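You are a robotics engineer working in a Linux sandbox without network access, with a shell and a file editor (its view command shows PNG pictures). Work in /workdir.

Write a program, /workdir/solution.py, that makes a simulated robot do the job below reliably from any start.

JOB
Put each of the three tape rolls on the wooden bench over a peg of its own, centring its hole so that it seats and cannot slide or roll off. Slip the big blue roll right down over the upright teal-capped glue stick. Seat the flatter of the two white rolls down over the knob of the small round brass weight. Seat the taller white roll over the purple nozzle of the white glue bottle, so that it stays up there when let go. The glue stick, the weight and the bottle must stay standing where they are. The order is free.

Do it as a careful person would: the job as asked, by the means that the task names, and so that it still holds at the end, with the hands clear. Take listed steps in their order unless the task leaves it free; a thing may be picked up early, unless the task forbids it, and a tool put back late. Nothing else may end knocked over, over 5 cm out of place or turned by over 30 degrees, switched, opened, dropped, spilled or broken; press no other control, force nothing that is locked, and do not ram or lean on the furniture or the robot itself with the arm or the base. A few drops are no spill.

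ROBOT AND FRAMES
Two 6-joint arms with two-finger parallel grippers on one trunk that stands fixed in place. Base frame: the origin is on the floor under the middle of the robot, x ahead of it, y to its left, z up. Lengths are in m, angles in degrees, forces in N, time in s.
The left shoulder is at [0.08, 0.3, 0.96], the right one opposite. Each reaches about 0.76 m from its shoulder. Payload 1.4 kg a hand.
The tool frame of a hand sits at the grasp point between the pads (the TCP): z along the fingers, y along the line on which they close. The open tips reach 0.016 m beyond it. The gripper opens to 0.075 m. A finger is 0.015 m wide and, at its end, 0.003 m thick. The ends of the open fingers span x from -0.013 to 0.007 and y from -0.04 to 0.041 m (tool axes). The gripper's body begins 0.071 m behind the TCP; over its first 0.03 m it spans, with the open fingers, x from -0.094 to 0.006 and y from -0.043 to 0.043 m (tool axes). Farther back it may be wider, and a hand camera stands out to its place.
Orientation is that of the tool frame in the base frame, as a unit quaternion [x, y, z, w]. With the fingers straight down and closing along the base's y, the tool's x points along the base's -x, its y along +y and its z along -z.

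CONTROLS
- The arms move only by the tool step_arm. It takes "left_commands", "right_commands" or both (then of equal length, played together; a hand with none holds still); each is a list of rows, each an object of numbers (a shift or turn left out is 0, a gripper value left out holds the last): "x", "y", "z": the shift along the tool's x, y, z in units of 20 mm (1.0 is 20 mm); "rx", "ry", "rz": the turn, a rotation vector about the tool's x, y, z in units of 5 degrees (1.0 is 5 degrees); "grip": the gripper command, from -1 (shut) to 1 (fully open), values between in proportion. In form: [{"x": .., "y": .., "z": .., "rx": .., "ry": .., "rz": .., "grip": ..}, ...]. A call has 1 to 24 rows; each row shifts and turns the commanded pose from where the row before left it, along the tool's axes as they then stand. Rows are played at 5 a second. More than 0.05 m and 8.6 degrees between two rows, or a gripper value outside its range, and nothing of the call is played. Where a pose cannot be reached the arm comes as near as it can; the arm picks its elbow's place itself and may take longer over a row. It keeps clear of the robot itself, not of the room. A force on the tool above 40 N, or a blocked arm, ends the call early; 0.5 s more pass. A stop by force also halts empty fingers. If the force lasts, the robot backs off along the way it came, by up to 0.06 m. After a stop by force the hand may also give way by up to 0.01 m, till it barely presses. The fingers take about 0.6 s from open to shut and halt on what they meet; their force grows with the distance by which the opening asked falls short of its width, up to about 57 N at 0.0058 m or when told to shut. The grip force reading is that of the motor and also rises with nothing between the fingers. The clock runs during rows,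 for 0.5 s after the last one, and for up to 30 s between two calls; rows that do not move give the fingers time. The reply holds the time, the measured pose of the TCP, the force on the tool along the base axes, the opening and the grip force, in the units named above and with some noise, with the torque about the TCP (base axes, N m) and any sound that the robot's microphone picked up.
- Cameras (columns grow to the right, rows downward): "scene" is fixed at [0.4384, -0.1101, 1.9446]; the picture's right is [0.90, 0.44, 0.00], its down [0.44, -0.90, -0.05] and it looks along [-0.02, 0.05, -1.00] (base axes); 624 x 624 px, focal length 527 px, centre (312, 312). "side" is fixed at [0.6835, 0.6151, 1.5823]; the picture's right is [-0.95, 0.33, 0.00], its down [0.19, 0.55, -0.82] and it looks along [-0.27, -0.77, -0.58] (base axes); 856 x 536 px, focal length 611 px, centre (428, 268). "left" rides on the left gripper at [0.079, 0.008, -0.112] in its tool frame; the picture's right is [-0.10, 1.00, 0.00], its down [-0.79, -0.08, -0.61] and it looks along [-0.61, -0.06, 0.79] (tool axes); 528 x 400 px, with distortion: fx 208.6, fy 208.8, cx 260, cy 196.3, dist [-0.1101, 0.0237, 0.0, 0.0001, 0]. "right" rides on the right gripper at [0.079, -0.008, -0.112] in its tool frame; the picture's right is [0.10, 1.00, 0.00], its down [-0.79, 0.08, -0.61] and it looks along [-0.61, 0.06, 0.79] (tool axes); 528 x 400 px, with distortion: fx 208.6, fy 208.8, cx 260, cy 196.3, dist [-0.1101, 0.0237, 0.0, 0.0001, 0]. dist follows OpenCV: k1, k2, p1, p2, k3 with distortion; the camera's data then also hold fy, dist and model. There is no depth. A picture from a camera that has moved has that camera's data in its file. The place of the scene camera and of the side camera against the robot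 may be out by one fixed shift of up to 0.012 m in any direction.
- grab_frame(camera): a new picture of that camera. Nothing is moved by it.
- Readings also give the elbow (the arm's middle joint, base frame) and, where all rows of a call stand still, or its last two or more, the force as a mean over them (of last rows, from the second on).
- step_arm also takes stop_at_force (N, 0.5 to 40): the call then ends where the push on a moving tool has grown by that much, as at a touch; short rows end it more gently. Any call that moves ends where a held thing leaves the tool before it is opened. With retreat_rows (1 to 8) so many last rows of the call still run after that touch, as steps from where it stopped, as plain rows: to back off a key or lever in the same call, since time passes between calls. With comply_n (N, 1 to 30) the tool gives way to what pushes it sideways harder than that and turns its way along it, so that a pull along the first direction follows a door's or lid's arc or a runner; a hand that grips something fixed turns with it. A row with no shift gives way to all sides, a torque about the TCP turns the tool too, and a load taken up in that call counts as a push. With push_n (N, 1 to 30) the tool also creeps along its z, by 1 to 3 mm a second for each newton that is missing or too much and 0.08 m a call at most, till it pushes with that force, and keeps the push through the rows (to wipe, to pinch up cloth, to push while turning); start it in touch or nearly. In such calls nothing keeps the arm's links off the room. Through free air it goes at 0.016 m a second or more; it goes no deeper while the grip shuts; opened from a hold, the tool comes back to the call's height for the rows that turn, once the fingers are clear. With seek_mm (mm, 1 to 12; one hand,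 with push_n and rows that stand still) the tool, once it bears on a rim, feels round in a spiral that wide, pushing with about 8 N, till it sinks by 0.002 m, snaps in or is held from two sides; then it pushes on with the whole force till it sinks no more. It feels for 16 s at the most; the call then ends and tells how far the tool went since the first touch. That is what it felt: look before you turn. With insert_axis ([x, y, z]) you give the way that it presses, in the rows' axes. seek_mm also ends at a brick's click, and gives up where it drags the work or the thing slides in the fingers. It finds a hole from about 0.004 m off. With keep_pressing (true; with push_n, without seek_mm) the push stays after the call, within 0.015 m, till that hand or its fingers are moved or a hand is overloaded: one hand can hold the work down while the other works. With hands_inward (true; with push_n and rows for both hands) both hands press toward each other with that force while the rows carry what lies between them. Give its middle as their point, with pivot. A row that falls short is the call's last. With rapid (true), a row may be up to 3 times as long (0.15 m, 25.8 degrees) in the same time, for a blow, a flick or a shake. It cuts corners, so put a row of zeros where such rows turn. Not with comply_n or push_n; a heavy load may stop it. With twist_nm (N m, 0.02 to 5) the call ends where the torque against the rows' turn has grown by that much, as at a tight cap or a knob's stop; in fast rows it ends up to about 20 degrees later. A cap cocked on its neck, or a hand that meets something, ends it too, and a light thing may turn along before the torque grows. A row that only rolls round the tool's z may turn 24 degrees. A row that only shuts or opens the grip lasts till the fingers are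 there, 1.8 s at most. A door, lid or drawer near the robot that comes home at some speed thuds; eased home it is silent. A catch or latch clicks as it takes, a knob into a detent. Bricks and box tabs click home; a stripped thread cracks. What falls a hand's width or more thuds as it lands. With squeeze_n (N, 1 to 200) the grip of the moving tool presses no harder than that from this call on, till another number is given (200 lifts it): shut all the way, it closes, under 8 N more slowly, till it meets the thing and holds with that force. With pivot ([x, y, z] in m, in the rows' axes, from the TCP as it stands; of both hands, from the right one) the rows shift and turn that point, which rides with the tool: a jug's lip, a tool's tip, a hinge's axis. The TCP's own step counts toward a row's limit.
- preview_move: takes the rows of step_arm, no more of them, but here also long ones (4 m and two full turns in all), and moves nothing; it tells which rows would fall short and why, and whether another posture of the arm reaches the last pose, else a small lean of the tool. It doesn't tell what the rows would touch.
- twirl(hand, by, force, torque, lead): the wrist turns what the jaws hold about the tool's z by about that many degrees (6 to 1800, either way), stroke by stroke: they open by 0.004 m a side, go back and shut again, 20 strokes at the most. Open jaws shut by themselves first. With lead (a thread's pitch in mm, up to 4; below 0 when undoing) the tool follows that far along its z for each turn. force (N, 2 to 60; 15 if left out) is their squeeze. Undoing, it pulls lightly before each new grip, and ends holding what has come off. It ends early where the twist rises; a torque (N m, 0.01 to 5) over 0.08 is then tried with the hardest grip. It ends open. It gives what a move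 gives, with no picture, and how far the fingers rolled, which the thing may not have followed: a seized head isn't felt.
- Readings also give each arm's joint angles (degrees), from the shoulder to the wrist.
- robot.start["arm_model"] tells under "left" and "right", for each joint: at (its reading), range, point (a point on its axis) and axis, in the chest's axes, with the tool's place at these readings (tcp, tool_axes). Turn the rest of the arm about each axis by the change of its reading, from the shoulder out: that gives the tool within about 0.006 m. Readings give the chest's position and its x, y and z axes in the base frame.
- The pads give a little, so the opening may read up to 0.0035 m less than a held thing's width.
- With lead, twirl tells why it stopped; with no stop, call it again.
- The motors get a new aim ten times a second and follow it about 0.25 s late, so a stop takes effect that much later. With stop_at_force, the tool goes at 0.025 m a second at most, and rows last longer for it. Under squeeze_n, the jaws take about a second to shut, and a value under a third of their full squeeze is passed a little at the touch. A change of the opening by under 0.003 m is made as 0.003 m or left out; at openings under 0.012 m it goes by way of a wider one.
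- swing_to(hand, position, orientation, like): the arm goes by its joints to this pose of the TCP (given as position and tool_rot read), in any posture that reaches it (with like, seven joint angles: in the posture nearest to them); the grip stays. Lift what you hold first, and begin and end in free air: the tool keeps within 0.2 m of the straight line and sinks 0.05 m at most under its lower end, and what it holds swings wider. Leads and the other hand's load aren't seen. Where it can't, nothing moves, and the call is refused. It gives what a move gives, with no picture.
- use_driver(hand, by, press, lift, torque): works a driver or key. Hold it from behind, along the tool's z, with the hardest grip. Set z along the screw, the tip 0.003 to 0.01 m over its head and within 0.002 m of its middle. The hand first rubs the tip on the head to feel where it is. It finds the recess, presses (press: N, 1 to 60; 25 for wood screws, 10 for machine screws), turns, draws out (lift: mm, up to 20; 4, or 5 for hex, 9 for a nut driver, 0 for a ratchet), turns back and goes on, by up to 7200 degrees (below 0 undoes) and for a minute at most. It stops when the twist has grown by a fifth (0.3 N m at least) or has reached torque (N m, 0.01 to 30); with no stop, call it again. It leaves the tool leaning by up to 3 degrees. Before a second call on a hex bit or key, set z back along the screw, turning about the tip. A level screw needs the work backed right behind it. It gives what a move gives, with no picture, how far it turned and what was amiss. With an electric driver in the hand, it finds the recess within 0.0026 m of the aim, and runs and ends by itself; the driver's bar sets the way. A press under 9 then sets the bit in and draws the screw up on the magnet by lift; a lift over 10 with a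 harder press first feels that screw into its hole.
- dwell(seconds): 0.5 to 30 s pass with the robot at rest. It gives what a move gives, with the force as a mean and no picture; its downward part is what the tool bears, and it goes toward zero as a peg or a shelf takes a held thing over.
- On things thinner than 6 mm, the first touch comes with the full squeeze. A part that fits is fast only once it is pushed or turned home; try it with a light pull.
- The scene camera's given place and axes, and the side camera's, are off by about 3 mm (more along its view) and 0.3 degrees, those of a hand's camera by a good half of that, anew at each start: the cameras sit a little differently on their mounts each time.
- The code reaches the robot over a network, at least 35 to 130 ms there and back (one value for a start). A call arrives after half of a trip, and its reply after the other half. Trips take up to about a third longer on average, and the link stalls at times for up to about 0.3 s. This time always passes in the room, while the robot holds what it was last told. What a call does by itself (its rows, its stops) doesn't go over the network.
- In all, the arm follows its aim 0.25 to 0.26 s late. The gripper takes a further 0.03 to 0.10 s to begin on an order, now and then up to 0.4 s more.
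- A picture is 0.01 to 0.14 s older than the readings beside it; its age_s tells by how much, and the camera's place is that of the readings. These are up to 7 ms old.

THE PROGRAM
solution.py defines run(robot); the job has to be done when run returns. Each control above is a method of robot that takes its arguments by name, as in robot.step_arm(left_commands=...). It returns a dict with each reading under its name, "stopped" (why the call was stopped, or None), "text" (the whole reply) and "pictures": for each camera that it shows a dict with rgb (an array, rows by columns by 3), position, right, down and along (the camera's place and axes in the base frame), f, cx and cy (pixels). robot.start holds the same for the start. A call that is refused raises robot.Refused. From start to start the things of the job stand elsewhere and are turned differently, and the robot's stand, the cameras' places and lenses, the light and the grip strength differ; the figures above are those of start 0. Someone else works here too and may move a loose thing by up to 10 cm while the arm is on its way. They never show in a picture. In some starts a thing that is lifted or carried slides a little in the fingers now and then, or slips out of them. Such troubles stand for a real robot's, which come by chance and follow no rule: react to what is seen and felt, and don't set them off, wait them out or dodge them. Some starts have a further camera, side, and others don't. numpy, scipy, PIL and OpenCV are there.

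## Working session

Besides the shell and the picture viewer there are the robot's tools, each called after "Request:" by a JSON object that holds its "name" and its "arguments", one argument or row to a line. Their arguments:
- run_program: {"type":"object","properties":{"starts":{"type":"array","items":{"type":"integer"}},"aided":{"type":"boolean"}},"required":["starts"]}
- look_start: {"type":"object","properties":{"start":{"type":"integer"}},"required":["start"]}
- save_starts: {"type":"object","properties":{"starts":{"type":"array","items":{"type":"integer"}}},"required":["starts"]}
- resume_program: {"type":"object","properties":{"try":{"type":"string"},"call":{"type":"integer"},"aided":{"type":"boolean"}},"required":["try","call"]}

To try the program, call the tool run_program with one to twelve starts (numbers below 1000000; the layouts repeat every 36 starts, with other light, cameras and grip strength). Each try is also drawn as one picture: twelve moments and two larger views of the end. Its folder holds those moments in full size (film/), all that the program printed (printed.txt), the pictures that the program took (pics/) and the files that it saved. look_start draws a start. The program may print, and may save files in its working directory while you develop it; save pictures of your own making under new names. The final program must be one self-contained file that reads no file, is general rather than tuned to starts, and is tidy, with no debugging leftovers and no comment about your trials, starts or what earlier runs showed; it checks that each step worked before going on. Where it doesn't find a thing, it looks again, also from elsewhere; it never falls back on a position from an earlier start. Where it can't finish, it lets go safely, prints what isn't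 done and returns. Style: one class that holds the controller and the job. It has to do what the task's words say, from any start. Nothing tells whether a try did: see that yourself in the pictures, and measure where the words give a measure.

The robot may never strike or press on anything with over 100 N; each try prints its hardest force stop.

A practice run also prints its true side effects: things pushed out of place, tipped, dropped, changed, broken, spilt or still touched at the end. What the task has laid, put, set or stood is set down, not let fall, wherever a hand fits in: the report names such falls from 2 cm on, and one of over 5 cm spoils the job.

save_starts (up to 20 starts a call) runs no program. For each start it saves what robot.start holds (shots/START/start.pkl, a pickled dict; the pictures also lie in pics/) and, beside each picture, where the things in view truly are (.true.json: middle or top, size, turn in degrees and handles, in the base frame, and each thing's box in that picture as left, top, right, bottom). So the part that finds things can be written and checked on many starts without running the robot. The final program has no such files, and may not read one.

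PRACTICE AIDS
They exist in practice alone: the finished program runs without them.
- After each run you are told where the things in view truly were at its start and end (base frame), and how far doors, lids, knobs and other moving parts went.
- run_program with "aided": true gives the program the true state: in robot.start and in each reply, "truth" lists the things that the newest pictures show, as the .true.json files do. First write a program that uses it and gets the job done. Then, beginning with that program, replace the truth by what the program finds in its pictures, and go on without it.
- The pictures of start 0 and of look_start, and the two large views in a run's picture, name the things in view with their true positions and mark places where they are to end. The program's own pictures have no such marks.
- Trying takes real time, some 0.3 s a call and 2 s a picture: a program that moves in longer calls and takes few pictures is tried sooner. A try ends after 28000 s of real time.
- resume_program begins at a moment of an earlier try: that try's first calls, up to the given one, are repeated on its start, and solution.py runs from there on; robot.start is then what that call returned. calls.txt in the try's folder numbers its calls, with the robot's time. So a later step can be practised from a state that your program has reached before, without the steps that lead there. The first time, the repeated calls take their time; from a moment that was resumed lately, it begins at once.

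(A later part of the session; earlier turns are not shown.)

```bash
cd /workdir && ls && wc -l src/* && cat src/a_head.py
```

```text
build.py
cache
dev
mont.py
pics
reach.py
runs
shots
solution.py
src
src_v1
src_v2
src_v3
start0
tab.py
v
  226 src/a_head.py
  351 src/b_vision.py
  153 src/c_arm.py
  803 src/d_job.py
 1533 total
"""Puts three tape rolls over their pegs: a glue stick, a brass weight and a glue bottle.

Rolls and pegs are round, so each is found by fitting the outline of its profile to a picture.
One Kalman filter holds their places together with the errors of the arms and the cameras.
A roll is gripped with the hand pitched forward as far as the reach to its peg asks, and is
lowered in short steps while the hand's camera watches both the roll and the peg.
"""
from functools import lru_cache, partial
from itertools import cycle, permutations, product
from types import SimpleNamespace as Record

import cv2
import numpy as np
from scipy.spatial.transform import Rotation

MM = 0.001
DEG = np.pi / 180
AHEAD, LEFT, UP = np.eye(3)
BENCH = 0.88
ARMS = ("left", "right")
PEG_OF = {"blue roll": "glue stick", "flat roll": "weight", "tall roll": "bottle"}
WHITES = {"flat roll", "tall roll"}
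THINGS = ("blue roll", "weight", "glue stick", "bottle", "tall roll", "flat roll")

SHARP, SMOOTH, FAINT = 1, 0, -1
SIDE, TOP = 0, 1


def in_metres(**lengths):
    return Record(**{name: length * MM for name, length in lengths.items()})


def round_shape(colour, roughness, profile, paint, columns, body=None):
    """A solid of revolution, given in mm as (radius, height) pairs and true to its roughness.

    profile: its section, with how each corner shows. paint: circles that bear its colour.
    columns: cylinders that enclose it. body: section of a part that only hides other things.
    """
    profile = np.array(profile, float) * [MM, MM, 1]
    solids = [profile] + ([np.array(body) * MM] if body else [])
    return Record(colour=colour, profile=profile, solids=solids, columns=np.array(columns) * MM,
                  paint=np.array(paint) * [MM, MM, 1], radius=profile[:, 0].max(),
                  height=profile[:, 1].max(), roughness=roughness * MM)


SHAPES = {
    "blue roll": round_shape(
        "blue", 1.2,
        [(38, 0, SHARP), (55.9, 0, SHARP), (55.9, 24.8, SHARP), (41.1, 24.9, SHARP),
         (38, 24.9, SHARP), (38, 0, SHARP)],
        paint=[(48, 25, TOP), (56, 12, SIDE)], columns=[(56, 25)]),
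    "flat roll": round_shape(
        "white", 0.7,
        [(12.5, 0, FAINT), (25.9, 0, SHARP), (26, 11.7, SHARP), (13.8, 11.8, SHARP),
         (12.5, 11.8, FAINT), (12.5, 0, FAINT)],
        paint=[(20, 12, TOP), (26, 6, SIDE)], columns=[(26, 12.5)]),
    "tall roll": round_shape(
        "white", 0.7,
        [(12.4, 0, FAINT), (24.4, 0, SHARP), (24.7, 24.3, SHARP), (13, 24.4, SHARP),
         (12.4, 24.4, FAINT), (12.4, 0, FAINT)],
        paint=[(19, 24.6, TOP), (25, 7, SIDE), (25, 18, SIDE)], columns=[(25, 25)]),
    "weight": round_shape(
        "brass", 0.4,
        [(0, 0, SMOOTH), (24.4, 0, SMOOTH), (24.4, 1.6, SMOOTH), (24.6, 17.8, SMOOTH),
         (23.8, 18.9, SMOOTH), (6.4, 22.4, SMOOTH), (6, 31.9, SMOOTH), (11.5, 36.9, SMOOTH),
         (11.9, 40.2, SMOOTH), (11.2, 42.2, SMOOTH), (10, 43.1, SMOOTH), (0, 44, SMOOTH)],
        paint=[(17, 20.5, TOP), (6, 43.7, TOP), (24.6, 10, SIDE), (11.9, 39, SIDE)],
        columns=[(25, 21), (12, 44)]),
    "glue stick": round_shape(
        "teal", 0.4,
        [(0, 0, SMOOTH), (12, 0, SMOOTH), (12.6, 11.8, SMOOTH), (12.1, 14.2, SMOOTH),
         (12.2, 59.1, SHARP), (12.4, 94.1, SMOOTH), (10.7, 96, SMOOTH), (9.2, 96.6, SMOOTH),
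         (0, 96.8, SMOOTH)],
        paint=[(7, 97, TOP), (12.4, 68, SIDE), (12.5, 85, SIDE)], columns=[(12.5, 97)]),
    "bottle": round_shape(
        "purple", 0.4,
        [(0, 133, SMOOTH), (14.4, 132.9, SHARP), (14.3, 147.7, SMOOTH), (7.3, 150.4, SMOOTH),
         (3.3, 174.5, SMOOTH), (0, 175, SMOOTH)],
        paint=[(9, 150, TOP), (14.5, 140, SIDE), (5.6, 162, SIDE)],
        columns=[(33, 110), (24, 125), (15, 150), (7, 175)],
        body=[(0, 0), (32, 0), (32, 103), (13, 128), (13, 132), (0, 132)]),
}

# The screw press as boxes about its middle: half depth, half width, height.
PRESS = np.array([(112, 175, 24), (103, 140, 100), (28, 172, 245), (20, 152, 360)]) * MM
PRESS_TO_BENCH_EDGE = 0.455

# A finger in the tool frame: z, its two edges along x, and its thickness there.
FINGER = np.array([(16, -4, 6, 3), (5, -15, 7, 5), (-7, -26, 8, 7.5), (-21, -38, 9, 11.5),
                   (-38, -52, 10, 17), (-54, -95, 11, 22), (-66, -95, 12, 22)]) * MM
# The corners of a fingertip's outline, as the hand's camera sees it.
FINGERTIP = np.array([(-26.4, 0.9, -7.1), (-15.1, 0.2, 4.9), (-4.7, 0.3, 16.2), (5.5, 0.4, 16.2),
                      (5.7, 2.8, 16.5), (6, 4.8, 4.9), (4.9, 7.6, -7.2)]) * MM
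FULL_OPENING = 0.075
PAD = np.array([1, 0, 10]) * MM
SQUEEZE = 25

# How each roll is handled, in mm. width: what the fingers close on; tip: height of their tips
# over its underside; approach, release: the openings; seat: its height on the peg; top: how far
# the peg stands out over that; hover: the height over the seat from which it comes down;
# ledge: the radius that it rests on; play: its room round the peg.
HANDLING = {
    "blue roll": in_metres(width=19, tip=5, approach=42, release=27,
                           seat=0, top=97, hover=128, ledge=56, play=25),
    "flat roll": in_metres(width=51, tip=2, approach=70, release=66,
                           seat=21, top=23.5, hover=44, ledge=13, play=0.6),
    "tall roll": in_metres(width=48, tip=5, approach=70, release=66,
                           seat=150, top=25, hover=46, ledge=14, play=5),
}
# Where the pads may pinch a roll, beyond and beside its axis: the blue one by its wall.
PINCHES = {"blue roll": np.array([(6, 45.5), (6, -45.5)]) * MM,
           "flat roll": np.array([(0, 0), (-7, 0)]) * MM,
           "tall roll": np.zeros((1, 2))}
ENTRY_LEAN = {"blue roll": 0, "flat roll": 7 * DEG, "tall roll": 0}
LEAN_PER_HEIGHT = 0.13 * DEG / MM
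COST_LIMIT = 200

SHOULDER = {"left": np.array([0.06, 0.3, 0.96]), "right": np.array([0.06, -0.3, 0.96])}
JOINT_AXES = (UP, LEFT, LEFT, LEFT, AHEAD, UP)
LINKS = np.array([(20, 0, 0), (0, 0, 264), (0, 0, 252.24), (0, 0, 74), (0, 0, 0),
                  (44, 0, 166.3)]) * MM
JOINT_LIMITS = np.array([(-140, 140), (-86, 116), (9, 159), (-72, 99), (-86, 86),
                         (-116, 116)]) * DEG
JOINT_SLACK = np.array([0.22, 0.78, 0.55, 0.42, 0.28, 0.22]) * DEG
LEAST_STEP = np.array([0.05, 0.05, 0.07, 0.1, 0.2, 0.4]) * DEG

# What the filter estimates, with the standard deviations that it starts from.
CAMERA_ERRORS = {"shift": [8 * MM] * 3, "turn": [0.3 * DEG] * 3}
ARM_ERRORS = {"shift": np.array([1.5, 1.5, 2.8]) * MM, "turn": [0.25 * DEG] * 3,
              "base": [10 * MM] * 3, "joints": np.array([0.7, 0.9, 0.9, 3.5, 2.5, 2.5]) * DEG,
              "sag": np.array([0, 2, 2, 4, 0, 0]) * DEG,
              "wobble": np.array([0.1, 0.1, 0.2, 0.2, 0.15, 0.15]) * DEG, "drift": [0.5 * MM] * 3}


# ---------------------------------------------------------------- geometry

def norm(v):
    return np.linalg.norm(v, axis=-1)


def unit(v):
    return v / np.maximum(norm(v), 1e-12)[..., None]


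def turn(vector):
    matrices = Rotation.from_rotvec(np.reshape(vector, (-1, 3))).as_matrix()
    return matrices.reshape(*np.shape(vector), 3)


def turn_about(axis, angles):
    return turn(np.multiply.outer(angles, axis))


def turn_of(matrix):
    return Rotation.from_matrix(matrix).as_rotvec()


def tilt_to(axis):
    """The shortest rotation that takes the vertical to this axis."""
    return turn(unit(np.cross(UP, axis)) * tilt_of(axis))


def tilt_of(axis):
    return np.arccos(np.clip(axis[2], -1, 1))


def pose(position=(0, 0, 0), rotation=np.eye(3)):
    shape = np.broadcast_shapes(np.shape(position)[:-1], np.shape(rotation)[:-2])
    frames = np.tile(np.eye(4), (*shape, 1, 1))
    frames[..., :3, :3], frames[..., :3, 3] = rotation, position
    return frames


def swivel(axis, angles):
    return pose(rotation=turn_about(axis, angles))


def transform(frames, points):
    return points @ np.swapaxes(frames[..., :3, :3], -1, -2) + frames[..., None, :3, 3]


def straight_path(start, end, stride):
    """Poses from start to end, at most a stride apart and closer together near the ends."""
    shift, twist = (end - start)[:3, 3], turn_of(end[:3, :3] @ start[:3, :3].T)
    count = int(1.5 * max(norm(shift) / stride, norm(twist) / (5 * DEG))) + 1
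    share = np.arange(1, count + 1)[:, None] / count
    share = share * share * (3 - 2 * share)
    return pose(start[:3, 3] + share * shift, turn(share * twist) @ start[:3, :3])


def circle(radius, height, count):
    a = np.linspace(0, 2 * np.pi, count, endpoint=False)
    return np.stack([radius * np.cos(a), radius * np.sin(a), np.full(count, height)], 1)


def grid(*axes):
    return np.stack(np.meshgrid(*axes, indexing="ij"), -1).reshape(-1, len(axes))


def placed(name, foot, axis=UP):
    """A thing at a pose: the middle of its underside and the direction of its axis."""
    return Record(name=name, shape=SHAPES[name], foot=np.array(foot, float), axis=np.array(axis))


def hides(thing, eye, points):
    """Which of the points the thing hides from the eye."""
    frame = tilt_to(thing.axis)
    start = (points - thing.foot) @ frame
    ray = unit(eye - points) @ frame
    hit = np.zeros(len(points), bool)
    for solid in thing.shape.solids:
        r0, z0 = solid[:-1, 0], solid[:-1, 1]
        dr, dz = np.diff(solid[:, 0]), np.diff(solid[:, 1])
        dz = np.where(np.abs(dz) < 1e-5, 1e-5, dz)
        radius, slope = r0 + dr / dz * (start[:, 2:] - z0), dr / dz * ray[:, 2:]
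        a = (ray[:, :2] ** 2).sum(1)[:, None] - slope ** 2
        b = (ray[:, :2] * start[:, :2]).sum(1)[:, None] - radius * slope
        root = b * b - a * ((start[:, :2] ** 2).sum(1)[:, None] - radius ** 2)
        for sign in (-1, 1):
            t = (sign * np.sqrt(np.maximum(root, 0)) - b) / np.where(a == 0, 1e-12, a)
            share = (start[:, 2:] + t * ray[:, 2:] - z0) / dz
            hit |= ((root > 0) & (t > 0.6 * MM) & (t < norm(eye - points)[:, None])
                    & (share >= 0) & (share <= 1)).any(1)
    return hit
```

```bash
cd /workdir && cat src/d_job.py | head -520
```

```text
# ---------------------------------------------------------------- the job

class Job:
    """Sees, plans and moves. A step that doesn't work out raises RuntimeError."""

    def __init__(self, robot):
        self.robot = robot
        pictures = robot.start["pictures"]
        views = {c: make_view(pictures[c]) for c in ("scene", "side", *ARMS) if c in pictures}
        self.mounts = {camera: pose(view.eye, view.axes) for camera, view in views.items()}
        self.room = room_axes(views["scene"])
        self.wood = {}
        self.press = pose(10 * LEFT)
        self.hands = {}
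        for arm in ARMS:
            tool = self.read_pose(robot.start, arm)
            self.mounts[arm] = np.linalg.inv(tool) @ self.mounts[arm]
            self.hands[arm] = Record(command=tool, joints=solve_joints(arm, tool),
                                     opening=robot.start[f"{arm}_gripper_width"],
                                     bias=np.zeros(6), slack=JOINT_SLACK.copy(), way=np.zeros(6))
        unknowns = {(camera, kind): doubt for camera in views for kind, doubt
                    in (ARM_ERRORS if camera in ARMS else CAMERA_ERRORS).items()}
        unknowns.update({name: np.ones(3) for name in THINGS})
        ends = np.cumsum([len(doubt) for doubt in unknowns.values()])
        self.index = {key: slice(end - len(unknowns[key]), end) for key, end in zip(unknowns, ends)}
        self.state = np.zeros(ends[-1])
        self.covariance = np.diag(np.concatenate(list(unknowns.values())) ** 2)
        self.axes = {}
        self.whites_told_apart = 0.0
        self.unsettled = set()
        self.seated = set()
        self.load = None

    # ------------------------------------------------------------ estimates

    @staticmethod
    def read_pose(reply, arm):
        rotation = Rotation.from_quat(reply[f"{arm}_tool_rot"]).as_matrix()
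        return pose(reply[f"{arm}_position"], rotation)

    def arm_errors(self, arm, joints, state):
        """By how much the joint angles and the arm's place truly differ from the readings."""
        base, drift, offset, wobble, sag = (state[..., self.index[arm, kind]] for kind
                                            in ("base", "drift", "joints", "wobble", "sag"))
        return offset + wobble + sag * overhangs(arm, joints), base + drift

    def frames(self, arm, state):
        joints = self.hands[arm].joints
        angles, shift = self.arm_errors(arm, joints, state)
        return pose(shift) @ link_frames(arm, joints + angles)

    def tool(self, arm):
        return self.frames(arm, self.state)[-1]

    def postures(self, arm, tools):
        """The joint readings at which the tool truly has these poses, and the links' frames."""
        shift = self.arm_errors(arm, np.zeros(6), self.state)[1]
        joints = solve_joints(arm, pose(-shift) @ tools)
        readings = joints - self.arm_errors(arm, joints, self.state)[0]
        return readings, pose(shift) @ link_frames(arm, joints)

    def camera_pose(self, camera, state):
        shift, twist = (state[..., self.index[camera, kind]] for kind in ("shift", "turn"))
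        mount = self.mounts[camera] @ pose(shift, turn(twist))
        return self.frames(camera, state)[-1] @ mount if camera in ARMS else mount

    def thing(self, name):
        return placed(name, self.state[self.index[name]], self.axes[name])

    def things(self, but=None):
        return [self.thing(name) for name in THINGS if name in self.axes and name != but]

    def seat_of(self, name):
        return self.thing(PEG_OF[name]).foot + HANDLING[name].seat * UP

    def carried(self):
        frame = self.tool(self.load.arm) @ np.linalg.inv(self.load.grasp)
        return placed(self.load.name, frame[:3, 3], frame[:3, 2])

    def hold(self, roll):
        """Notes how the carried roll lies in the hand. Only one held by its wall can droop."""
        tool = self.tool(self.load.arm)
        ahead = unit(np.cross(tool[:3, 1], roll.axis))
        up = np.cross(ahead, tool[:3, 1]) if roll.name in WHITES else roll.axis
        frame = pose(roll.foot, np.stack([ahead, np.cross(up, ahead), up], 1))
        self.load.grasp = np.linalg.inv(frame) @ tool

    def take(self, arm, name):
        """Notes that the fingers have closed on this roll."""
        roll = self.thing(name)
        load = self.load = Record(arm=arm, name=name, home=roll.foot)
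        self.hold(roll)
        load.grasp[1, 3] = np.sign(load.grasp[1, 3]) * PINCHES[name][0, 1]
        self.unsettled.discard(name)
        del self.axes[name]

    def loosen(self, key, keep, doubt):
        """Lets the filter forget part of what it knows of one unknown."""
        part = self.index[key]
        self.state[part] *= keep
        self.covariance[part] *= keep
        self.covariance[:, part] *= keep
        self.covariance[part, part] += np.diag(np.square(doubt))

    def relocate(self, thing, doubt):
        self.loosen(thing.name, 0, doubt)
        self.state[self.index[thing.name]] = thing.foot
        self.axes[thing.name] = thing.axis

    def note_pose(self, arm, reading):
        hand = self.hands[arm]
        joints = solve_joints(arm, reading)
        keep = np.exp(-np.sqrt(norm(joints - hand.joints) / (20 * DEG)))
        hand.joints = joints
        for kind in ("wobble", "drift"):
            self.loosen((arm, kind), keep, np.sqrt(1 - keep ** 2) * np.array(ARM_ERRORS[kind]))

    def expect(self, measure):
        """The expected value of a function of the state, its slope and its covariance."""
        value = measure(self.state)
        slope = (measure(self.state + 1e-6 * np.eye(len(self.state))) - value).T / 1e-6
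        return value, slope, slope @ self.covariance @ slope.T

    def fuse(self, view, measure, seen, noise):
        """Takes a measurement from a view into the filter, unless it is far from the expected."""
        prior = self.state
        for _ in range(2):
            value, slope, spread = self.expect(measure)
            surprise = seen - value + slope @ (self.state - prior)
            inverse = np.linalg.inv(spread + noise)
            if surprise @ inverse @ surprise > 25:
                self.state = prior
                return False
            gain = self.covariance @ slope.T @ inverse
            self.state = prior + gain @ surprise
        self.covariance = self.covariance - gain @ (spread + noise) @ gain.T
        self.aim(view)
        return True

    def aim(self, view):
        frame = self.camera_pose(view.camera, self.state)
        view.eye, view.axes = frame[:3, 3], frame[:3, :3]

    def sighting(self, camera, name):
        """Where a thing lies in a camera's axes, as a function of the state."""
        def measure(state):
            frame = np.linalg.inv(self.camera_pose(camera, state))
            return transform(frame, state[..., None, self.index[name]])[..., 0, :]
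        return measure

    def register(self, view, thing):
        """Takes a fitted thing into the filter. A good fit may show that it has been nudged."""
        measurement = (self.sighting(view.camera, thing.name),
                       *in_camera(view, thing.foot, thing.covariance))
        taken = self.fuse(view, *measurement)
        if not taken and thing.support > 0.74:
            self.loosen(thing.name, 1, [4 * MM, 4 * MM, 4 * MM * (thing.name in self.unsettled)])
            taken = self.fuse(view, *measurement)
        if taken and view.camera in ARMS:
            self.axes[thing.name] = thing.axis
        return taken

    # ------------------------------------------------------------ looking

    def take_view(self, camera):
        view = make_view(self.robot.grab_frame(camera=camera)["pictures"][camera])
        view.camera = camera
        if camera in ARMS:
            reading = link_frames(camera, self.hands[camera].joints)[-1]
            self.mounts[camera] = np.linalg.inv(reading) @ pose(view.eye, view.axes)
        self.aim(view)
        for arm, hand in self.hands.items():
            if arm == camera:
                parts = hand_parts(hand.opening + 3 * MM, self.mounts[arm])[:-2]
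                cover(view, [(transform(self.tool(arm), p), radius) for p, radius in parts], 0)
            else:
                frames = self.frames(arm, self.state)
                cover(view, arm_parts(frames, hand.opening, self.mounts[arm]), 6 * MM)
        if view.eye[2] < BENCH:
            front = grid([-PRESS_TO_BENCH_EDGE], np.linspace(-0.5, 0.7, 60), [-0.1, 0])
            cover(view, [(transform(self.press, front), 0)], 2 * MM)
        if camera in ARMS:
            self.level(view)
        wood = wood_colour(view, self.screens(None))
        self.wood[camera] = self.wood.get(camera) if wood is None else wood
        analyse(view, self.wood[camera])
        if camera in ARMS and not self.load:
            self.gauge_fingers(view)
        return view

    def level(self, view):
        """Corrects a hand camera's direction by the straight edges of the room."""
        axes = view.axes

        def measure(state):
            return turn_of(self.camera_pose(view.camera, state)[..., :3, :3] @ axes.T)

        result = square_to_room(view, self.room, np.sqrt(np.trace(self.expect(measure)[2])))
        if result:
            self.fuse(view, measure, *result)

    def gauge_fingers(self, view):
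        """Corrects a hand camera's place on its mount by where it sees the empty fingers."""
        arm = view.camera

        def measure(state):
            tool = np.linalg.inv(self.camera_pose(arm, state)) @ self.frames(arm, state)[-1]
            return tool[..., :3, 3]

        result = find_fingers(view, self.tool(arm), self.hands[arm].opening)
        if result:
            self.fuse(view, measure, *in_camera(view, *result))

    def screens(self, name):
        """The things that may hide this one."""
        return self.things(but=name) + ([self.carried()] if self.load else [])

    def fit_at(self, view, name, model):
        """Fits a model where the named thing is expected."""
        spread = view.axes @ self.expect(self.sighting(view.camera, name))[2] @ view.axes.T
        guess = placed(model, self.thing(name).foot, self.axes[name])
        return fit(view, guess, spread + np.diag([1.5 * MM, 1.5 * MM, 0.3 * MM]) ** 2,
                   self.screens(name), 3 * DEG if name in self.unsettled else 1e-4)

    def tell_whites_apart(self, view):
        """Tries both shapes on each white roll, and swaps the names if the other fits better."""
        names, lying = sorted(WHITES), set(self.axes) - self.unsettled - self.seated
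        if self.whites_told_apart > 0.6 or not WHITES <= lying:
            return
        for name, other in permutations(names):
            fits = [self.fit_at(view, name, model) for model in (name, other)]
            if all(fits) and any(f.found for f in fits):
                ray = view.eye - fits[0].foot
                difference = 0.012 * norm(ray[:2]) * view.focal[0] / norm(ray) ** 2
                lead = fits[0].support - fits[1].support
                self.whites_told_apart += lead * min(difference / 8, 1)
        if self.whites_told_apart < 0:
            self.whites_told_apart *= -1
            self.index.update(zip(names, [self.index[name] for name in reversed(names)]))

    def seek(self, view, name):
        """Looks for a thing all over the bench, and moves its estimate there if it shows."""
        shape, others = SHAPES[name], self.screens(name)
        alike = [t for t in others if t.shape.colour == shape.colour]
        pegs = [t for t in others if t.name not in PEG_OF]
        spread = np.diag([4 * MM, 4 * MM, MM]) ** 2

        def vacant(thing):
            u, v, _ = transform(np.linalg.inv(self.press), thing.foot[None])[0]
            top = thing.foot + 0.9 * shape.height * thing.axis
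            rays = [unit(t.foot + t.shape.height * t.axis - view.eye) for t in alike]
            return ((u < -PRESS[1, 0] or abs(v) > PRESS[0, 1] + 0.1 * (name == "weight"))
                    and all(norm(np.cross(ray, top - view.eye)) > 0.02 for ray in rays))

        def merit(f):
            if not (f and f.found and f.match > 0.5 and f.share > 0.45 and vacant(f)):
                return 0
            wall = f.foot + circle(0.7 * shape.radius, shape.height / 2, 24) @ tilt_to(f.axis).T
            clash = any(thing_distance(peg, wall).min() < -8 * MM for peg in pegs)
            return 0 if clash else f.support + 0.3 * (f.match - 1) - 0.1 * tilt_of(f.axis)

        def best(fits):
            return max(fits, key=merit, default=None)

        seats = [placed(name, peg.foot + HANDLING[name].seat * UP)
                 for peg in pegs if peg.name == PEG_OF.get(name)]
        guesses = [guess for guess in search(view, name) if vacant(guess)]
        level = best(fit(view, guess, spread, others) for guess in seats + guesses)
        doubtful = guesses[:2] if name in PEG_OF and merit(level) < 0.75 else []
        askew = best(f for guess in doubtful for f in fits_askew(view, guess, others))
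        if merit(askew) > merit(level) + 0.15:
            self.relocate(askew, [0.05, 0.05, 8 * MM])
            self.unsettled.add(name)
            return self.register(view, askew)
        if merit(level):
            floor = min([BENCH] + [s.foot[2] for s in seats], key=lambda z: abs(z - level.foot[2]))
            self.relocate(placed(name, [*level.foot[:2], floor]), [0.05, 0.05, 0.3 * MM])
            self.unsettled.discard(name)
            return self.register(view, level)
        return False

    def watch_load(self, view):
        """Checks whether the roll has slid in the fingers. False if it isn't seen there.

        A white roll is too small to tell its distance, and is taken to slide only along its axis.
        """
        expected, tool = self.carried(), self.tool(self.load.arm)
        pad, axes = transform(tool, PAD[None])[0], tool[:3, :3] @ self.load.grasp[:3, :3].T
        doubt = np.array([0.02, 0.25, 2] if expected.name in WHITES else [2, 0.5, 2]) * MM
        sliding = axes * doubt ** 2 @ axes.T

        def change(f):
            return max(norm(f.foot - expected.foot) / (2 * MM),
                       norm(f.axis - expected.axis) / (4 * DEG))

        def merit(f):
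            return f.support - min(0.04 * change(f), 0.13)

        def ranked(guesses, scale):
            fits = (fit(view, g, scale * sliding, self.things(), 6 * DEG, 0) for g in guesses)
            return sorted(filter(None, fits), key=merit, reverse=True)

        def slid(tilt, drop):
            twist = turn_about(tool[:3, 1], tilt * DEG)
            foot = pad + twist @ (expected.foot - drop * MM * expected.axis - pad)
            return placed(expected.name, foot, twist @ expected.axis)

        fits = ranked([expected], 0.1) + ranked([expected], 1)
        if max(map(merit, fits), default=0) < 0.72:
            trials = [slid(*slide) for slide in product(range(-30, 31, 10), (0, 7, 14))]
            for keep in (5, 3, 1):
                trials = ranked(trials, 1)[:keep]
                fits += trials
        roll = max(fits, key=merit, default=None)
        if not roll or merit(roll) < 0.5:
            return False
        if change(roll) > 1:
            before = self.load.grasp
            self.hold(roll)
            if roll.name in WHITES:
                self.load.grasp[:2, 3] += transform(before - self.load.grasp, PAD[None])[0, :2]
        return True

    def look(self, camera, wanted=()):
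        """Updates the estimates from a new picture. Tells which things are seen and which hidden.

        Things that aren't where they are expected are searched for; with a hand's camera, only
        the wanted ones are.
        """
        view = self.take_view(camera)
        if camera == "scene":
            middle = find_press(view, self.room)
            self.press = self.press if middle is None else pose(middle, self.room)
        self.tell_whites_apart(view)
        seen, hidden = set(), {self.load.name} if self.load else set()
        for thing in sorted(self.things(), key=lambda t: norm(t.foot - view.eye)):
            result = self.fit_at(view, thing.name, thing.name)
            if result and result.found and self.register(view, result):
                seen.add(thing.name)
            elif not result or result.share < 0.6:
                hidden.add(thing.name)
        hidden |= {PEG_OF[roll] for roll in WHITES & seen if self.on_peg(roll)}
        missing = [name for name in THINGS
                   if name not in seen | hidden and (name in wanted or camera not in ARMS)]
        if WHITES <= set(missing):
            self.whites_told_apart = 0.0
        seen |= {name for name in missing if self.seek(view, name)}
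        if self.load and self.load.arm == camera and self.watch_load(view):
            seen.add(self.load.name)
        self.seated = {roll for roll in PEG_OF if roll in self.seated | seen and self.on_peg(roll)}
        return Record(seen=seen, hidden=hidden)

    def on_peg(self, name):
        if not {name, PEG_OF[name]} <= set(self.axes):
            return False
        off = self.thing(name).foot - self.seat_of(name)
        return norm(off[:2]) < HANDLING[name].play + 8 * MM and abs(off[2]) < 7 * MM

    def look_round(self, wanted):
        """Goes through the cameras until these things have been seen. Gives those that weren't."""
        wanted = set(wanted)
        for camera in self.mounts:
            if wanted:
                seen = self.look(camera, () if self.load else wanted).seen
                wanted -= seen | {PEG_OF[roll] for roll in WHITES & seen & self.seated}
        return wanted

    def survey(self):
        """Makes sure of all things, if need be from over the bench. Gives those not found."""
        def unfinished(names):
            return set(names) - self.seated - {PEG_OF[roll] for roll in self.seated}

        lost = unfinished(self.look_round(THINGS))
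        for arm in reversed(ARMS):
            for bearing, pitch in ((0, 45), (35, 45), (60, 45), (20, 70), (-20, 55)):
                lookout = self.lookout(arm, bearing * DEG, 0.33, 0.27, pitch * DEG)
                if lost and self.attempt(self.travel, arm, lookout):
                    lost = unfinished(lost - self.look(arm, lost).seen)
            self.attempt(self.park, arm)
        return lost

    # ------------------------------------------------------------ moving

    def send(self, arm, rows, command, **options):
        """Plays rows that end at this commanded pose, and takes in the readings."""
        hand = self.hands[arm]
        reply = self.robot.step_arm(**{f"{arm}_commands": rows}, **options)
        reading = self.read_pose(reply, arm)
        self.note_pose(arm, reading)
        hand.command = reading if reply["stopped"] else command
        hand.opening = reply[f"{arm}_gripper_width"]
        load = self.load
        if load and load.arm == arm and hand.opening < HANDLING[load.name].width - 10 * MM:
            self.load = None
            raise RuntimeError(f"the {load.name} has left the fingers")
        if reply["stopped"]:
            raise RuntimeError(f"the {arm} arm was stopped: {reply['stopped']}")

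    def set_fingers(self, arm, width):
        rows = [{"grip": float(2 * width / FULL_OPENING - 1)}, {"x": 0.0}]
        self.send(arm, rows, self.hands[arm].command, squeeze_n=SQUEEZE)

    def play(self, arm, goals):
        """Commands these poses one after another."""
        goals, rows, command = list(goals), [], self.hands[arm].command
        while goals:
            step = np.linalg.inv(command) @ goals[0]
            shift, twist = step[:3, 3], turn_of(step[:3, :3])
            parts = int(max(norm(shift) / 0.045, norm(twist) / (8 * DEG))) + 1
            shift, twist = (shift / parts).round(4), twist / parts
            command = command @ pose(shift, turn(twist))
            values = np.r_[shift / 0.02, twist / (5 * DEG)].tolist()
            rows.append(dict(zip(("x", "y", "z", "rx", "ry", "rz"), values)))
            if parts == 1:
                goals.pop(0)
            if len(rows) == 24 or not goals:
                self.send(arm, rows, command)
                rows = []

    def follow(self, arm, tools, free=True):
        """Takes the tool through these poses. Each joint is led by the lag that friction causes.

        The lead is taken back at the end, so that the arm doesn't creep on. The lag is learnt
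        from the moves that end in free air.
        """
        hand = self.hands[arm]
        before = previous = hand.joints
        aims, way = [solve_joints(arm, hand.command)], np.zeros(6)
        for joints in self.postures(arm, tools)[0]:
            moving = (np.abs(joints - previous) > LEAST_STEP) | (np.sign(joints - previous) == way)
            way = np.where(moving, np.sign(joints - previous), way)
            previous = np.where(moving, joints, previous)
            aims.append(np.where(moving, joints + hand.bias + way * hand.slack, aims[-1]))
        aims = np.array([*aims[1:], aims[-1], aims[-1], aims[-1] - way * hand.slack])
        self.play(arm, link_frames(arm, aims.clip(*JOINT_LIMITS.T))[-1])
        lag = solve_joints(arm, hand.command) - hand.joints
        miss = 0.7 * free * np.abs(way) * (lag - hand.bias)
        turned_back = (way == -hand.way) & (norm(hand.joints - before) < 8 * DEG)
        hand.slack = np.clip(hand.slack + way * miss / 2 * turned_back, 0.1 * DEG, 2 * DEG)
        hand.bias = np.clip(hand.bias + np.where(turned_back, miss / 2, miss), -4 * DEG, 4 * DEG)
        hand.way = np.where(way * free != 0, way, hand.way)

    def move(self, arm, goal, free=True):
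        self.follow(arm, straight_path(self.tool(arm), goal, 0.012), free)

    def settle(self, arm, goal, tolerance):
        """Moves to a pose, and again while it is missed by more than (ahead, aside, up)."""
        aside = unit(goal[:3, 1] * [1, 1, 0])
        for _ in range(4):
            self.move(arm, goal)
            miss = np.array([np.cross(aside, UP), aside, UP]) @ (goal - self.tool(arm))[:3, 3]
            if (np.abs(miss) < tolerance).all():
                break

    def lift(self, arm, height):
        """Raises the hand by this much or as far as it goes, leaning it back to stay in reach."""
        tool, lean = self.tool(arm), swivel(LEFT, -LEAN_PER_HEIGHT * height)
        path = straight_path(tool, pose(height * UP) @ tool @ lean, 0.012)
        margins = joint_margins(self.postures(arm, path)[0]).min(-1)
        self.follow(arm, path[:max(np.cumprod(margins >= min(margins[0], 0)).sum(), 1)])

    def gaps(self, arm, tools, opening, things, load=None):
        """The joint readings for these poses, and the clearances of the arm and its load there."""
        readings, frames = self.postures(arm, tools)
        parts = arm_parts(frames, opening, self.mounts[arm])
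        if load:
            parts.append((transform(tools @ np.linalg.inv(load.grasp), rim_points(load.name)), 0))
        return readings, clearances(parts, things, self.press)

    def route(self, arm, goal):
        """The shortest way that keeps clear of everything, by way of two stations.

        A roll is carried low and slowly, and if possible over bare bench, in case it drops.
        """
        load = self.load if self.load and self.load.arm == arm else None
        ends, scene = (self.tool(arm), goal), (self.hands[arm].opening, self.things(), load)
        needed = np.minimum(self.gaps(arm, np.stack(ends), *scene)[1].min(0) - 2 * MM, 0.022)

        def length(a, b):
            return norm((a - b)[:3, 3])

        def cost(a, b):
            path = straight_path(a, b, 0.02)
            readings, gaps = self.gaps(arm, path, *scene)
            risk = self.hazard(path).mean() if load else 0
            return (length(a, b) * (1 + risk) + 40 * np.maximum(needed - gaps.min(0), 0).sum()
                    + 200 * max(1 * DEG - joint_margins(readings).min(), 0))

        def stations(end):
            back = unit((SHOULDER[arm] - end[:3, 3]) * [1, 1, 0])
            shifts = product((0, 0.02, 0.045, 0.085, 0.125, 0.165, 0.2), (0, 0.05, 0.12))
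            spots = [pose(up * UP + inward * back) @ end for up, inward in shifts]
            return [(cost(end, spot), spot) for spot in spots]

        options = [(a + b, one, two) for (a, one), (b, two) in product(*map(stations, ends))]
        least, corners = np.inf, None
        for legs, one, two in sorted(options, key=lambda o: o[0] + length(*o[1:])):
            if legs + length(one, two) < least:
                total = legs + cost(one, two)
                if total < least:
                    least, corners = total, (ends[0], one, two, goal)
        return np.concatenate([straight_path(a, b, 0.018 if load else 0.03)
                               for a, b in zip(corners, corners[1:])])

    def hazard(self, tools):
        """How badly the carried roll would land from these poses: on things or off the bench."""
        feet = (tools @ np.linalg.inv(self.load.grasp))[:, :3, 3]
        gaps = [norm((feet - t.foot)[:, :2]) - t.shape.columns[0, 0] - SHAPES[self.load.name].radius
                for t in self.things()]
        gaps.append(-before_bench(self.press, feet) - 0.03)
        return 2 * np.clip(1 - np.array(gaps) / 0.025, 0, 1).sum(0)

    def travel(self, arm, goal):
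        self.follow(arm, self.route(arm, goal))

    @staticmethod
    def lookout(arm, bearing, reach, height, pitch):
        """A pose for looking, with the arm turned by bearing toward the other side."""
        heading = swivel(UP, bearing if arm == "right" else -bearing)
        return (pose([*SHOULDER[arm][:2], BENCH + height]) @ heading @ pose(reach * AHEAD)
```

```bash
cd /workdir && sed -n 520,803p src/d_job.py
```

```text
        return (pose([*SHOULDER[arm][:2], BENCH + height]) @ heading @ pose(reach * AHEAD)
                @ swivel(LEFT, np.pi - pitch))

    def park(self, arm):
        goal = self.lookout(arm, 0, 0.21, 0.2, 30 * DEG)
        if norm((goal - self.tool(arm))[:3, 3]) > 0.03:
            self.travel(arm, goal)

    # ------------------------------------------------------------ planning

    def rate(self, arm, place, stations, grasps, opening, things):
        """Rates coming down to a roll's place by these stations, for each grasp.

        Gives the costs, and the headings at which they are least.
        """
        out, swings = place[:3, 3] - SHOULDER[arm], np.arange(-70, 71, 10) * DEG
        headings = swivel(UP, np.arctan2(out[1], out[0]) + swings)
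        tools = (place @ headings)[:, None] @ stations[:, None, None] @ grasps
        margins = joint_margins(self.postures(arm, tools)[0]).min(0)
        reachable = margins.min(-1) > 2 * DEG
        costs = np.full(reachable.shape, np.inf)
        if reachable.any():
            gaps = self.gaps(arm, tools[:, reachable], opening, things)[1].min(0)
            strain = np.exp(-margins[reachable] / (9 * DEG)) @ [6, 6, 18, 6, 6, 6]
            costs[reachable] = crowding(gaps) + strain
        costs += (swings[:, None] / (45 * DEG)) ** 2
        return costs.min(0), headings[costs.argmin(0)]

    def rate_seat(self, arm, name, grasps, things):
        """As rate, for the place on the peg; the headings come with a shift from the seat.

        To gain room or reach, a wide roll may sit off centre, and a roll that is round its peg
        may be let go a little over its seat.
        """
        handling = HANDLING[name]
        seat, steps = self.seat_of(name), np.array([0, 6, 12, 17, 21]) * MM
        shifts = np.concatenate([circle(r, z, 8 if r else 1) for r, z in product(steps, steps)
                                 if r < 0.7 * handling.play])
        rims = (seat + shifts * [1, 1, 0])[:, None] + rim_points(name)
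        extra = crowding(clearances([(rims, 0)], things, self.press)[..., 1:])
        extra += (norm(shifts) / (8 * MM)) ** 2 + 2 * shifts[:, 2] / MM
        costs, places, rated = np.full(len(grasps), np.inf), np.zeros_like(grasps), 0
        for i in np.argsort(extra):
            if extra[i] > costs.min() or rated == 9:
                break
            heights = np.linspace(shifts[i, 2], handling.top, 3)
            stations = descent(name, np.r_[heights, handling.hover])
            cost, headings = self.rate(arm, pose(seat + shifts[i] * [1, 1, 0]), stations, grasps,
                                       handling.release, things)
            better = cost + extra[i] < costs
            costs[better] = cost[better] + extra[i]
            places[better] = pose(shifts[i]) @ headings[better]
            rated += cost.min() < COST_LIMIT
        return costs, places

    def plan(self, name, before):
        """The best arm and grasp for a roll, once the rolls named in before are on their pegs."""
        things = [placed(t.name, self.seat_of(t.name)) if t.name in before else t
                  for t in self.things(but=name)]
        handling, roll, pitches = HANDLING[name], self.thing(name), np.arange(12, 80, 3) * DEG
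        tilt = tilt_to(roll.axis if tilt_of(roll.axis) > 3 * DEG else UP)
        best = Record(cost=np.inf)
        for pinch, arm in product(PINCHES[name], ARMS):
            shortfall = 2 * max(-pinch[0], 0) / MM
            if shortfall > best.cost:
                break
            grasps = grasps_of(name, pitches, pinch)
            picks, headings = self.rate(arm, pose(roll.foot, tilt), straight_down(), grasps,
                                        handling.approach, things)
            seats = self.rate_seat(arm, name, grasps, things)[0] + (pitches / (45 * DEG)) ** 2
            costs = picks + shortfall + (seats + ((pitches - pitches[:, None]) / (4 * DEG)) ** 2).min(1)
            if costs.min() < best.cost:
                hold = pose(rotation=tilt) @ (headings @ grasps)[costs.argmin()]
                best = Record(cost=costs.min(), arm=arm, name=name, hold=hold, roll=roll)
        return best

    def choose(self, names):
        """The plan for the roll to do next, in the order that leaves the most room for all."""
        plan = lru_cache(maxsize=None)(self.plan)
        orders = [[plan(name, frozenset(order[:i])) for i, name in enumerate(order)]
                  for order in permutations(names)]
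        orders = [plans for plans in orders if plans and plans[0].cost < COST_LIMIT]
        if not orders:
            return None
        return min(orders, key=lambda plans: round(sum(min(p.cost, COST_LIMIT) for p in plans), 1))[0]

    def plan_seat(self):
        """Decides where on its peg the carried roll is to be let go, and how it leans there."""
        load = self.load
        leans = (np.arange(-3, 7) if ENTRY_LEAN[load.name] else np.arange(-15, 22, 3)) * DEG
        slants = slanted(HANDLING[load.name].ledge, leans)
        costs, places = self.rate_seat(load.arm, load.name, slants @ load.grasp, self.things())
        costs += (leans / (4 * DEG)) ** 2
        if costs.min() > COST_LIMIT:
            raise RuntimeError(f"the {PEG_OF[load.name]} can't be reached with this grasp")
        load.place, load.slant = places[costs.argmin()], slants[costs.argmin()]
        load.lowest, load.place[2, 3] = load.place[2, 3], 0
        load.planned_grasp = load.grasp

    # ------------------------------------------------------------ handling the rolls

    def pick(self, plan):
        arm, name, handling = plan.arm, plan.name, HANDLING[plan.name]

        def over_roll(height):
            return pose(self.thing(name).foot + height * UP) @ plan.hold

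        self.set_fingers(arm, handling.approach)
        self.travel(arm, over_roll(0.075))
        for height in (0.035, 0.01, 0):
            sight, roll = self.look(arm, [name]), self.thing(name)
            if (name not in sight.seen | sight.hidden or norm(roll.foot - plan.roll.foot) > 0.015
                    or norm(roll.axis - plan.roll.axis) > 6 * DEG):
                raise RuntimeError(f"the {name} doesn't lie as it did")
            self.settle(arm, over_roll(height), np.array([2, 2, 1.2]) * MM + height / 2)
        self.set_fingers(arm, 0)
        if abs(self.hands[arm].opening - handling.width) > 6 * MM:
            self.set_fingers(arm, handling.approach)
            raise RuntimeError(f"the fingers missed the {name}")
        self.take(arm, name)
        self.lift(arm, 0.035)
        self.look(arm)

    def over_seat(self, height, ahead=0.0):
        """The carried roll's planned pose at a height over its seat."""
        load = self.load
        return (pose(self.seat_of(load.name)) @ load.place @ pose(ahead * AHEAD)
                @ descent(load.name, height) @ load.slant)

    def height(self):
        return self.carried().foot[2] - self.over_seat(0)[2, 3]

    def bring(self, frame, free=True):
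        """Moves the carried roll straight to a pose."""
        self.move(self.load.arm, frame @ self.load.grasp, free)

    def carry(self, height, ahead):
        """Takes the roll over its peg, with a look at both just before. False if one is amiss."""
        load, peg = self.load, self.thing(PEG_OF[self.load.name])
        self.plan_seat()
        path = self.route(load.arm, self.over_seat(height, ahead) @ load.grasp)
        apart = norm((path @ np.linalg.inv(load.grasp))[:, :2, 3] - peg.foot[:2])
        stop = np.cumprod(apart > SHAPES[load.name].radius + 0.04).sum()
        if stop:
            self.follow(load.arm, path[:stop])
        seen = self.look(load.arm).seen
        if load.name not in seen or self.look_round({peg.name} - seen):
            return False
        self.plan_seat()
        self.travel(load.arm, self.over_seat(height, ahead) @ load.grasp)
        return True

    def centre(self, ahead):
        """Brings the roll's hole just over the peg, by sight. False if that doesn't work out."""
        load, handling = self.load, HANDLING[self.load.name]
        tolerance = np.array([1.6, 1, 2.5]) * MM + handling.play / 20
        for count in range(8):
            if not {load.name, PEG_OF[load.name]} <= self.look(load.arm).seen:
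                return False
            if norm(turn_of(load.grasp[:3, :3].T @ load.planned_grasp[:3, :3])) > 5 * DEG:
                return False
            target = self.over_seat(handling.top + 7 * MM + handling.play / 5, ahead)
            miss = (target[:3, 3] - self.carried().foot) @ load.place[:3, :3]
            if (np.abs(miss) < tolerance * max(count / 3, 1)).all():
                return True
            if miss[2] < -12 * MM:
                self.bring(pose(6 * MM * UP) @ target)
            self.settle(load.arm, target @ load.grasp, tolerance)
        return False

    def thread(self, ahead):
        """Presses the roll lightly down over the top of the peg. False if it stays on top."""
        load, top = self.load, HANDLING[self.load.name].top
        heights = top - np.array([-3, 0, 3, 6, 8, 9, 10, 10]) * MM
        shares = (1, 1, 1, 1, 0.7, 0.4, 0.1, -0.15)
        path = [self.over_seat(top, ahead * share) for share in shares]
        self.follow(load.arm, pose(np.outer(heights - top, UP)) @ path @ load.grasp, free=False)
        return self.height() < top - 2 * MM

    def lower(self):
        """Slides the threaded roll down its peg. Where it catches, it is eased to and fro."""
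        load, close_fit = self.load, bool(ENTRY_LEAN[self.load.name])
        if close_fit:
            load.place[:2, 3] += (self.carried().foot - self.over_seat(self.height())[:3, 3])[:2]
        easings = cycle(np.array([(-1.5, 0, 0), (0.5, 1.2, 0), (0, -2.4, 0), (1, 1.2, 0)]) * MM)
        before, free, last_steps = np.inf, not close_fit, 3 if close_fit else 1
        for _ in range(12):
            left = self.height() - load.lowest
            last_steps -= left < 5 * MM
            if left < MM or last_steps < 0:
                break
            if before - left < 2.5 * MM:
                load.place, free = load.place @ pose(next(easings)), False
                self.bring(self.over_seat(self.height() + 1.5 * MM), free)
            before, rest = left, max(left - 0.04, 0.4 * left - 3 * MM, -MM)
            self.bring(self.over_seat(load.lowest + rest, -MM * close_fit), free and rest > 3 * MM)

    def let_go(self, floor, rise):
        """Opens the fingers over what the roll is to rest on, and draws the hand straight up."""
        arm, roll = self.load.arm, self.carried()
        self.load = None
        doubt = [2 * MM, 2 * MM, 1.5 * MM + abs(roll.foot[2] - floor) / 2]
        self.relocate(placed(roll.name, [*roll.foot[:2], floor]), doubt)
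        self.unsettled.add(roll.name)
        self.set_fingers(arm, HANDLING[roll.name].release)
        self.lift(arm, rise)

    def seat(self):
        arm, name, peg = self.load.arm, self.load.name, PEG_OF[self.load.name]
        rise = HANDLING[name].hover
        for ahead in np.array([-5.5, -7, -5.5, -9, -4, -7]) * MM * bool(ENTRY_LEAN[name]):
            if self.look_round([peg]):
                raise RuntimeError(f"the {peg} is not to be seen")
            if self.carry(rise, ahead) and self.centre(ahead) and self.thread(ahead):
                self.lower()
                self.let_go(BENCH + HANDLING[name].seat, rise + 0.015)
                self.look(arm)
                return
            self.lift(arm, max(rise - self.height(), 0))
            self.loosen(peg, 1, [MM, MM, 0])
        raise RuntimeError(f"the {name} doesn't go over the {peg}")

    def put_back(self):
        """Sets the carried roll down on a free spot near to where it was taken from."""
        load, leans, steps = self.load, np.arange(-30, 31, 3) * DEG, np.arange(-5, 6) * 0.02
        self.look("scene")
        self.look(load.arm)
        spots = grid(load.home[0] + steps, load.home[1] + steps, [BENCH])
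        gaps = clearances([(spots[:, None] + rim_points(load.name), 0.01)], self.things(), self.press)
        costs = crowding(gaps[..., 1:]) + 100 * (before_bench(self.press, spots) > -0.05)
        spot = pose(spots[np.argmin(costs + norm(spots - load.home) / 0.02)])
        slants = slanted(SHAPES[load.name].radius, leans)
        costs, headings = self.rate(load.arm, spot, straight_down(), slants @ load.grasp,
                                    HANDLING[load.name].release, self.things())
        spot = spot @ (headings @ slants)[np.argmin(costs + (leans / (4 * DEG)) ** 2)]
        self.travel(load.arm, pose(0.04 * UP) @ spot @ load.grasp)
        for height in (0.01, 0.001):
            self.look(load.arm)
            self.bring(pose(height * UP) @ spot)
        self.let_go(BENCH, 0.06)

    def back_out(self, arm):
        """After a setback, gets the hand clear and empty."""
        for _ in range(3):
            self.attempt(self.lift, arm, 0.04)
            if not self.load or self.attempt(self.put_back):
                return
        if self.load:
            self.attempt(self.let_go, BENCH, 0.06)

    def attempt(self, step, *arguments):
        """Runs a step and tells whether it worked."""
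        try:
            step(*arguments)
        except (RuntimeError, self.robot.Refused) as trouble:
            print(f"Setback: {trouble}.")
            return False
        return True

    def work(self):
        self.look("scene")
        for arm in ARMS:
            self.attempt(self.lift, arm, 0.12)
            self.attempt(self.park, arm)
        for arm in ARMS:
            self.look(arm)
        tries = dict.fromkeys(PEG_OF, 0)
        while True:
            lost = self.survey()
            plan = self.choose([roll for roll, peg in PEG_OF.items() if tries[roll] < 5
                                and roll not in self.seated and not {roll, peg} & lost])
            if plan is None:
                break
            tries[plan.name] += 1
            if not (self.attempt(self.pick, plan) and self.attempt(self.seat)):
                self.back_out(plan.arm)
            self.attempt(self.park, plan.arm)
        for roll, peg in PEG_OF.items():
            if roll not in self.seated:
                print(f"Not done: the {roll} is not on the {peg}.")


def run(robot):
    Job(robot).work()
```

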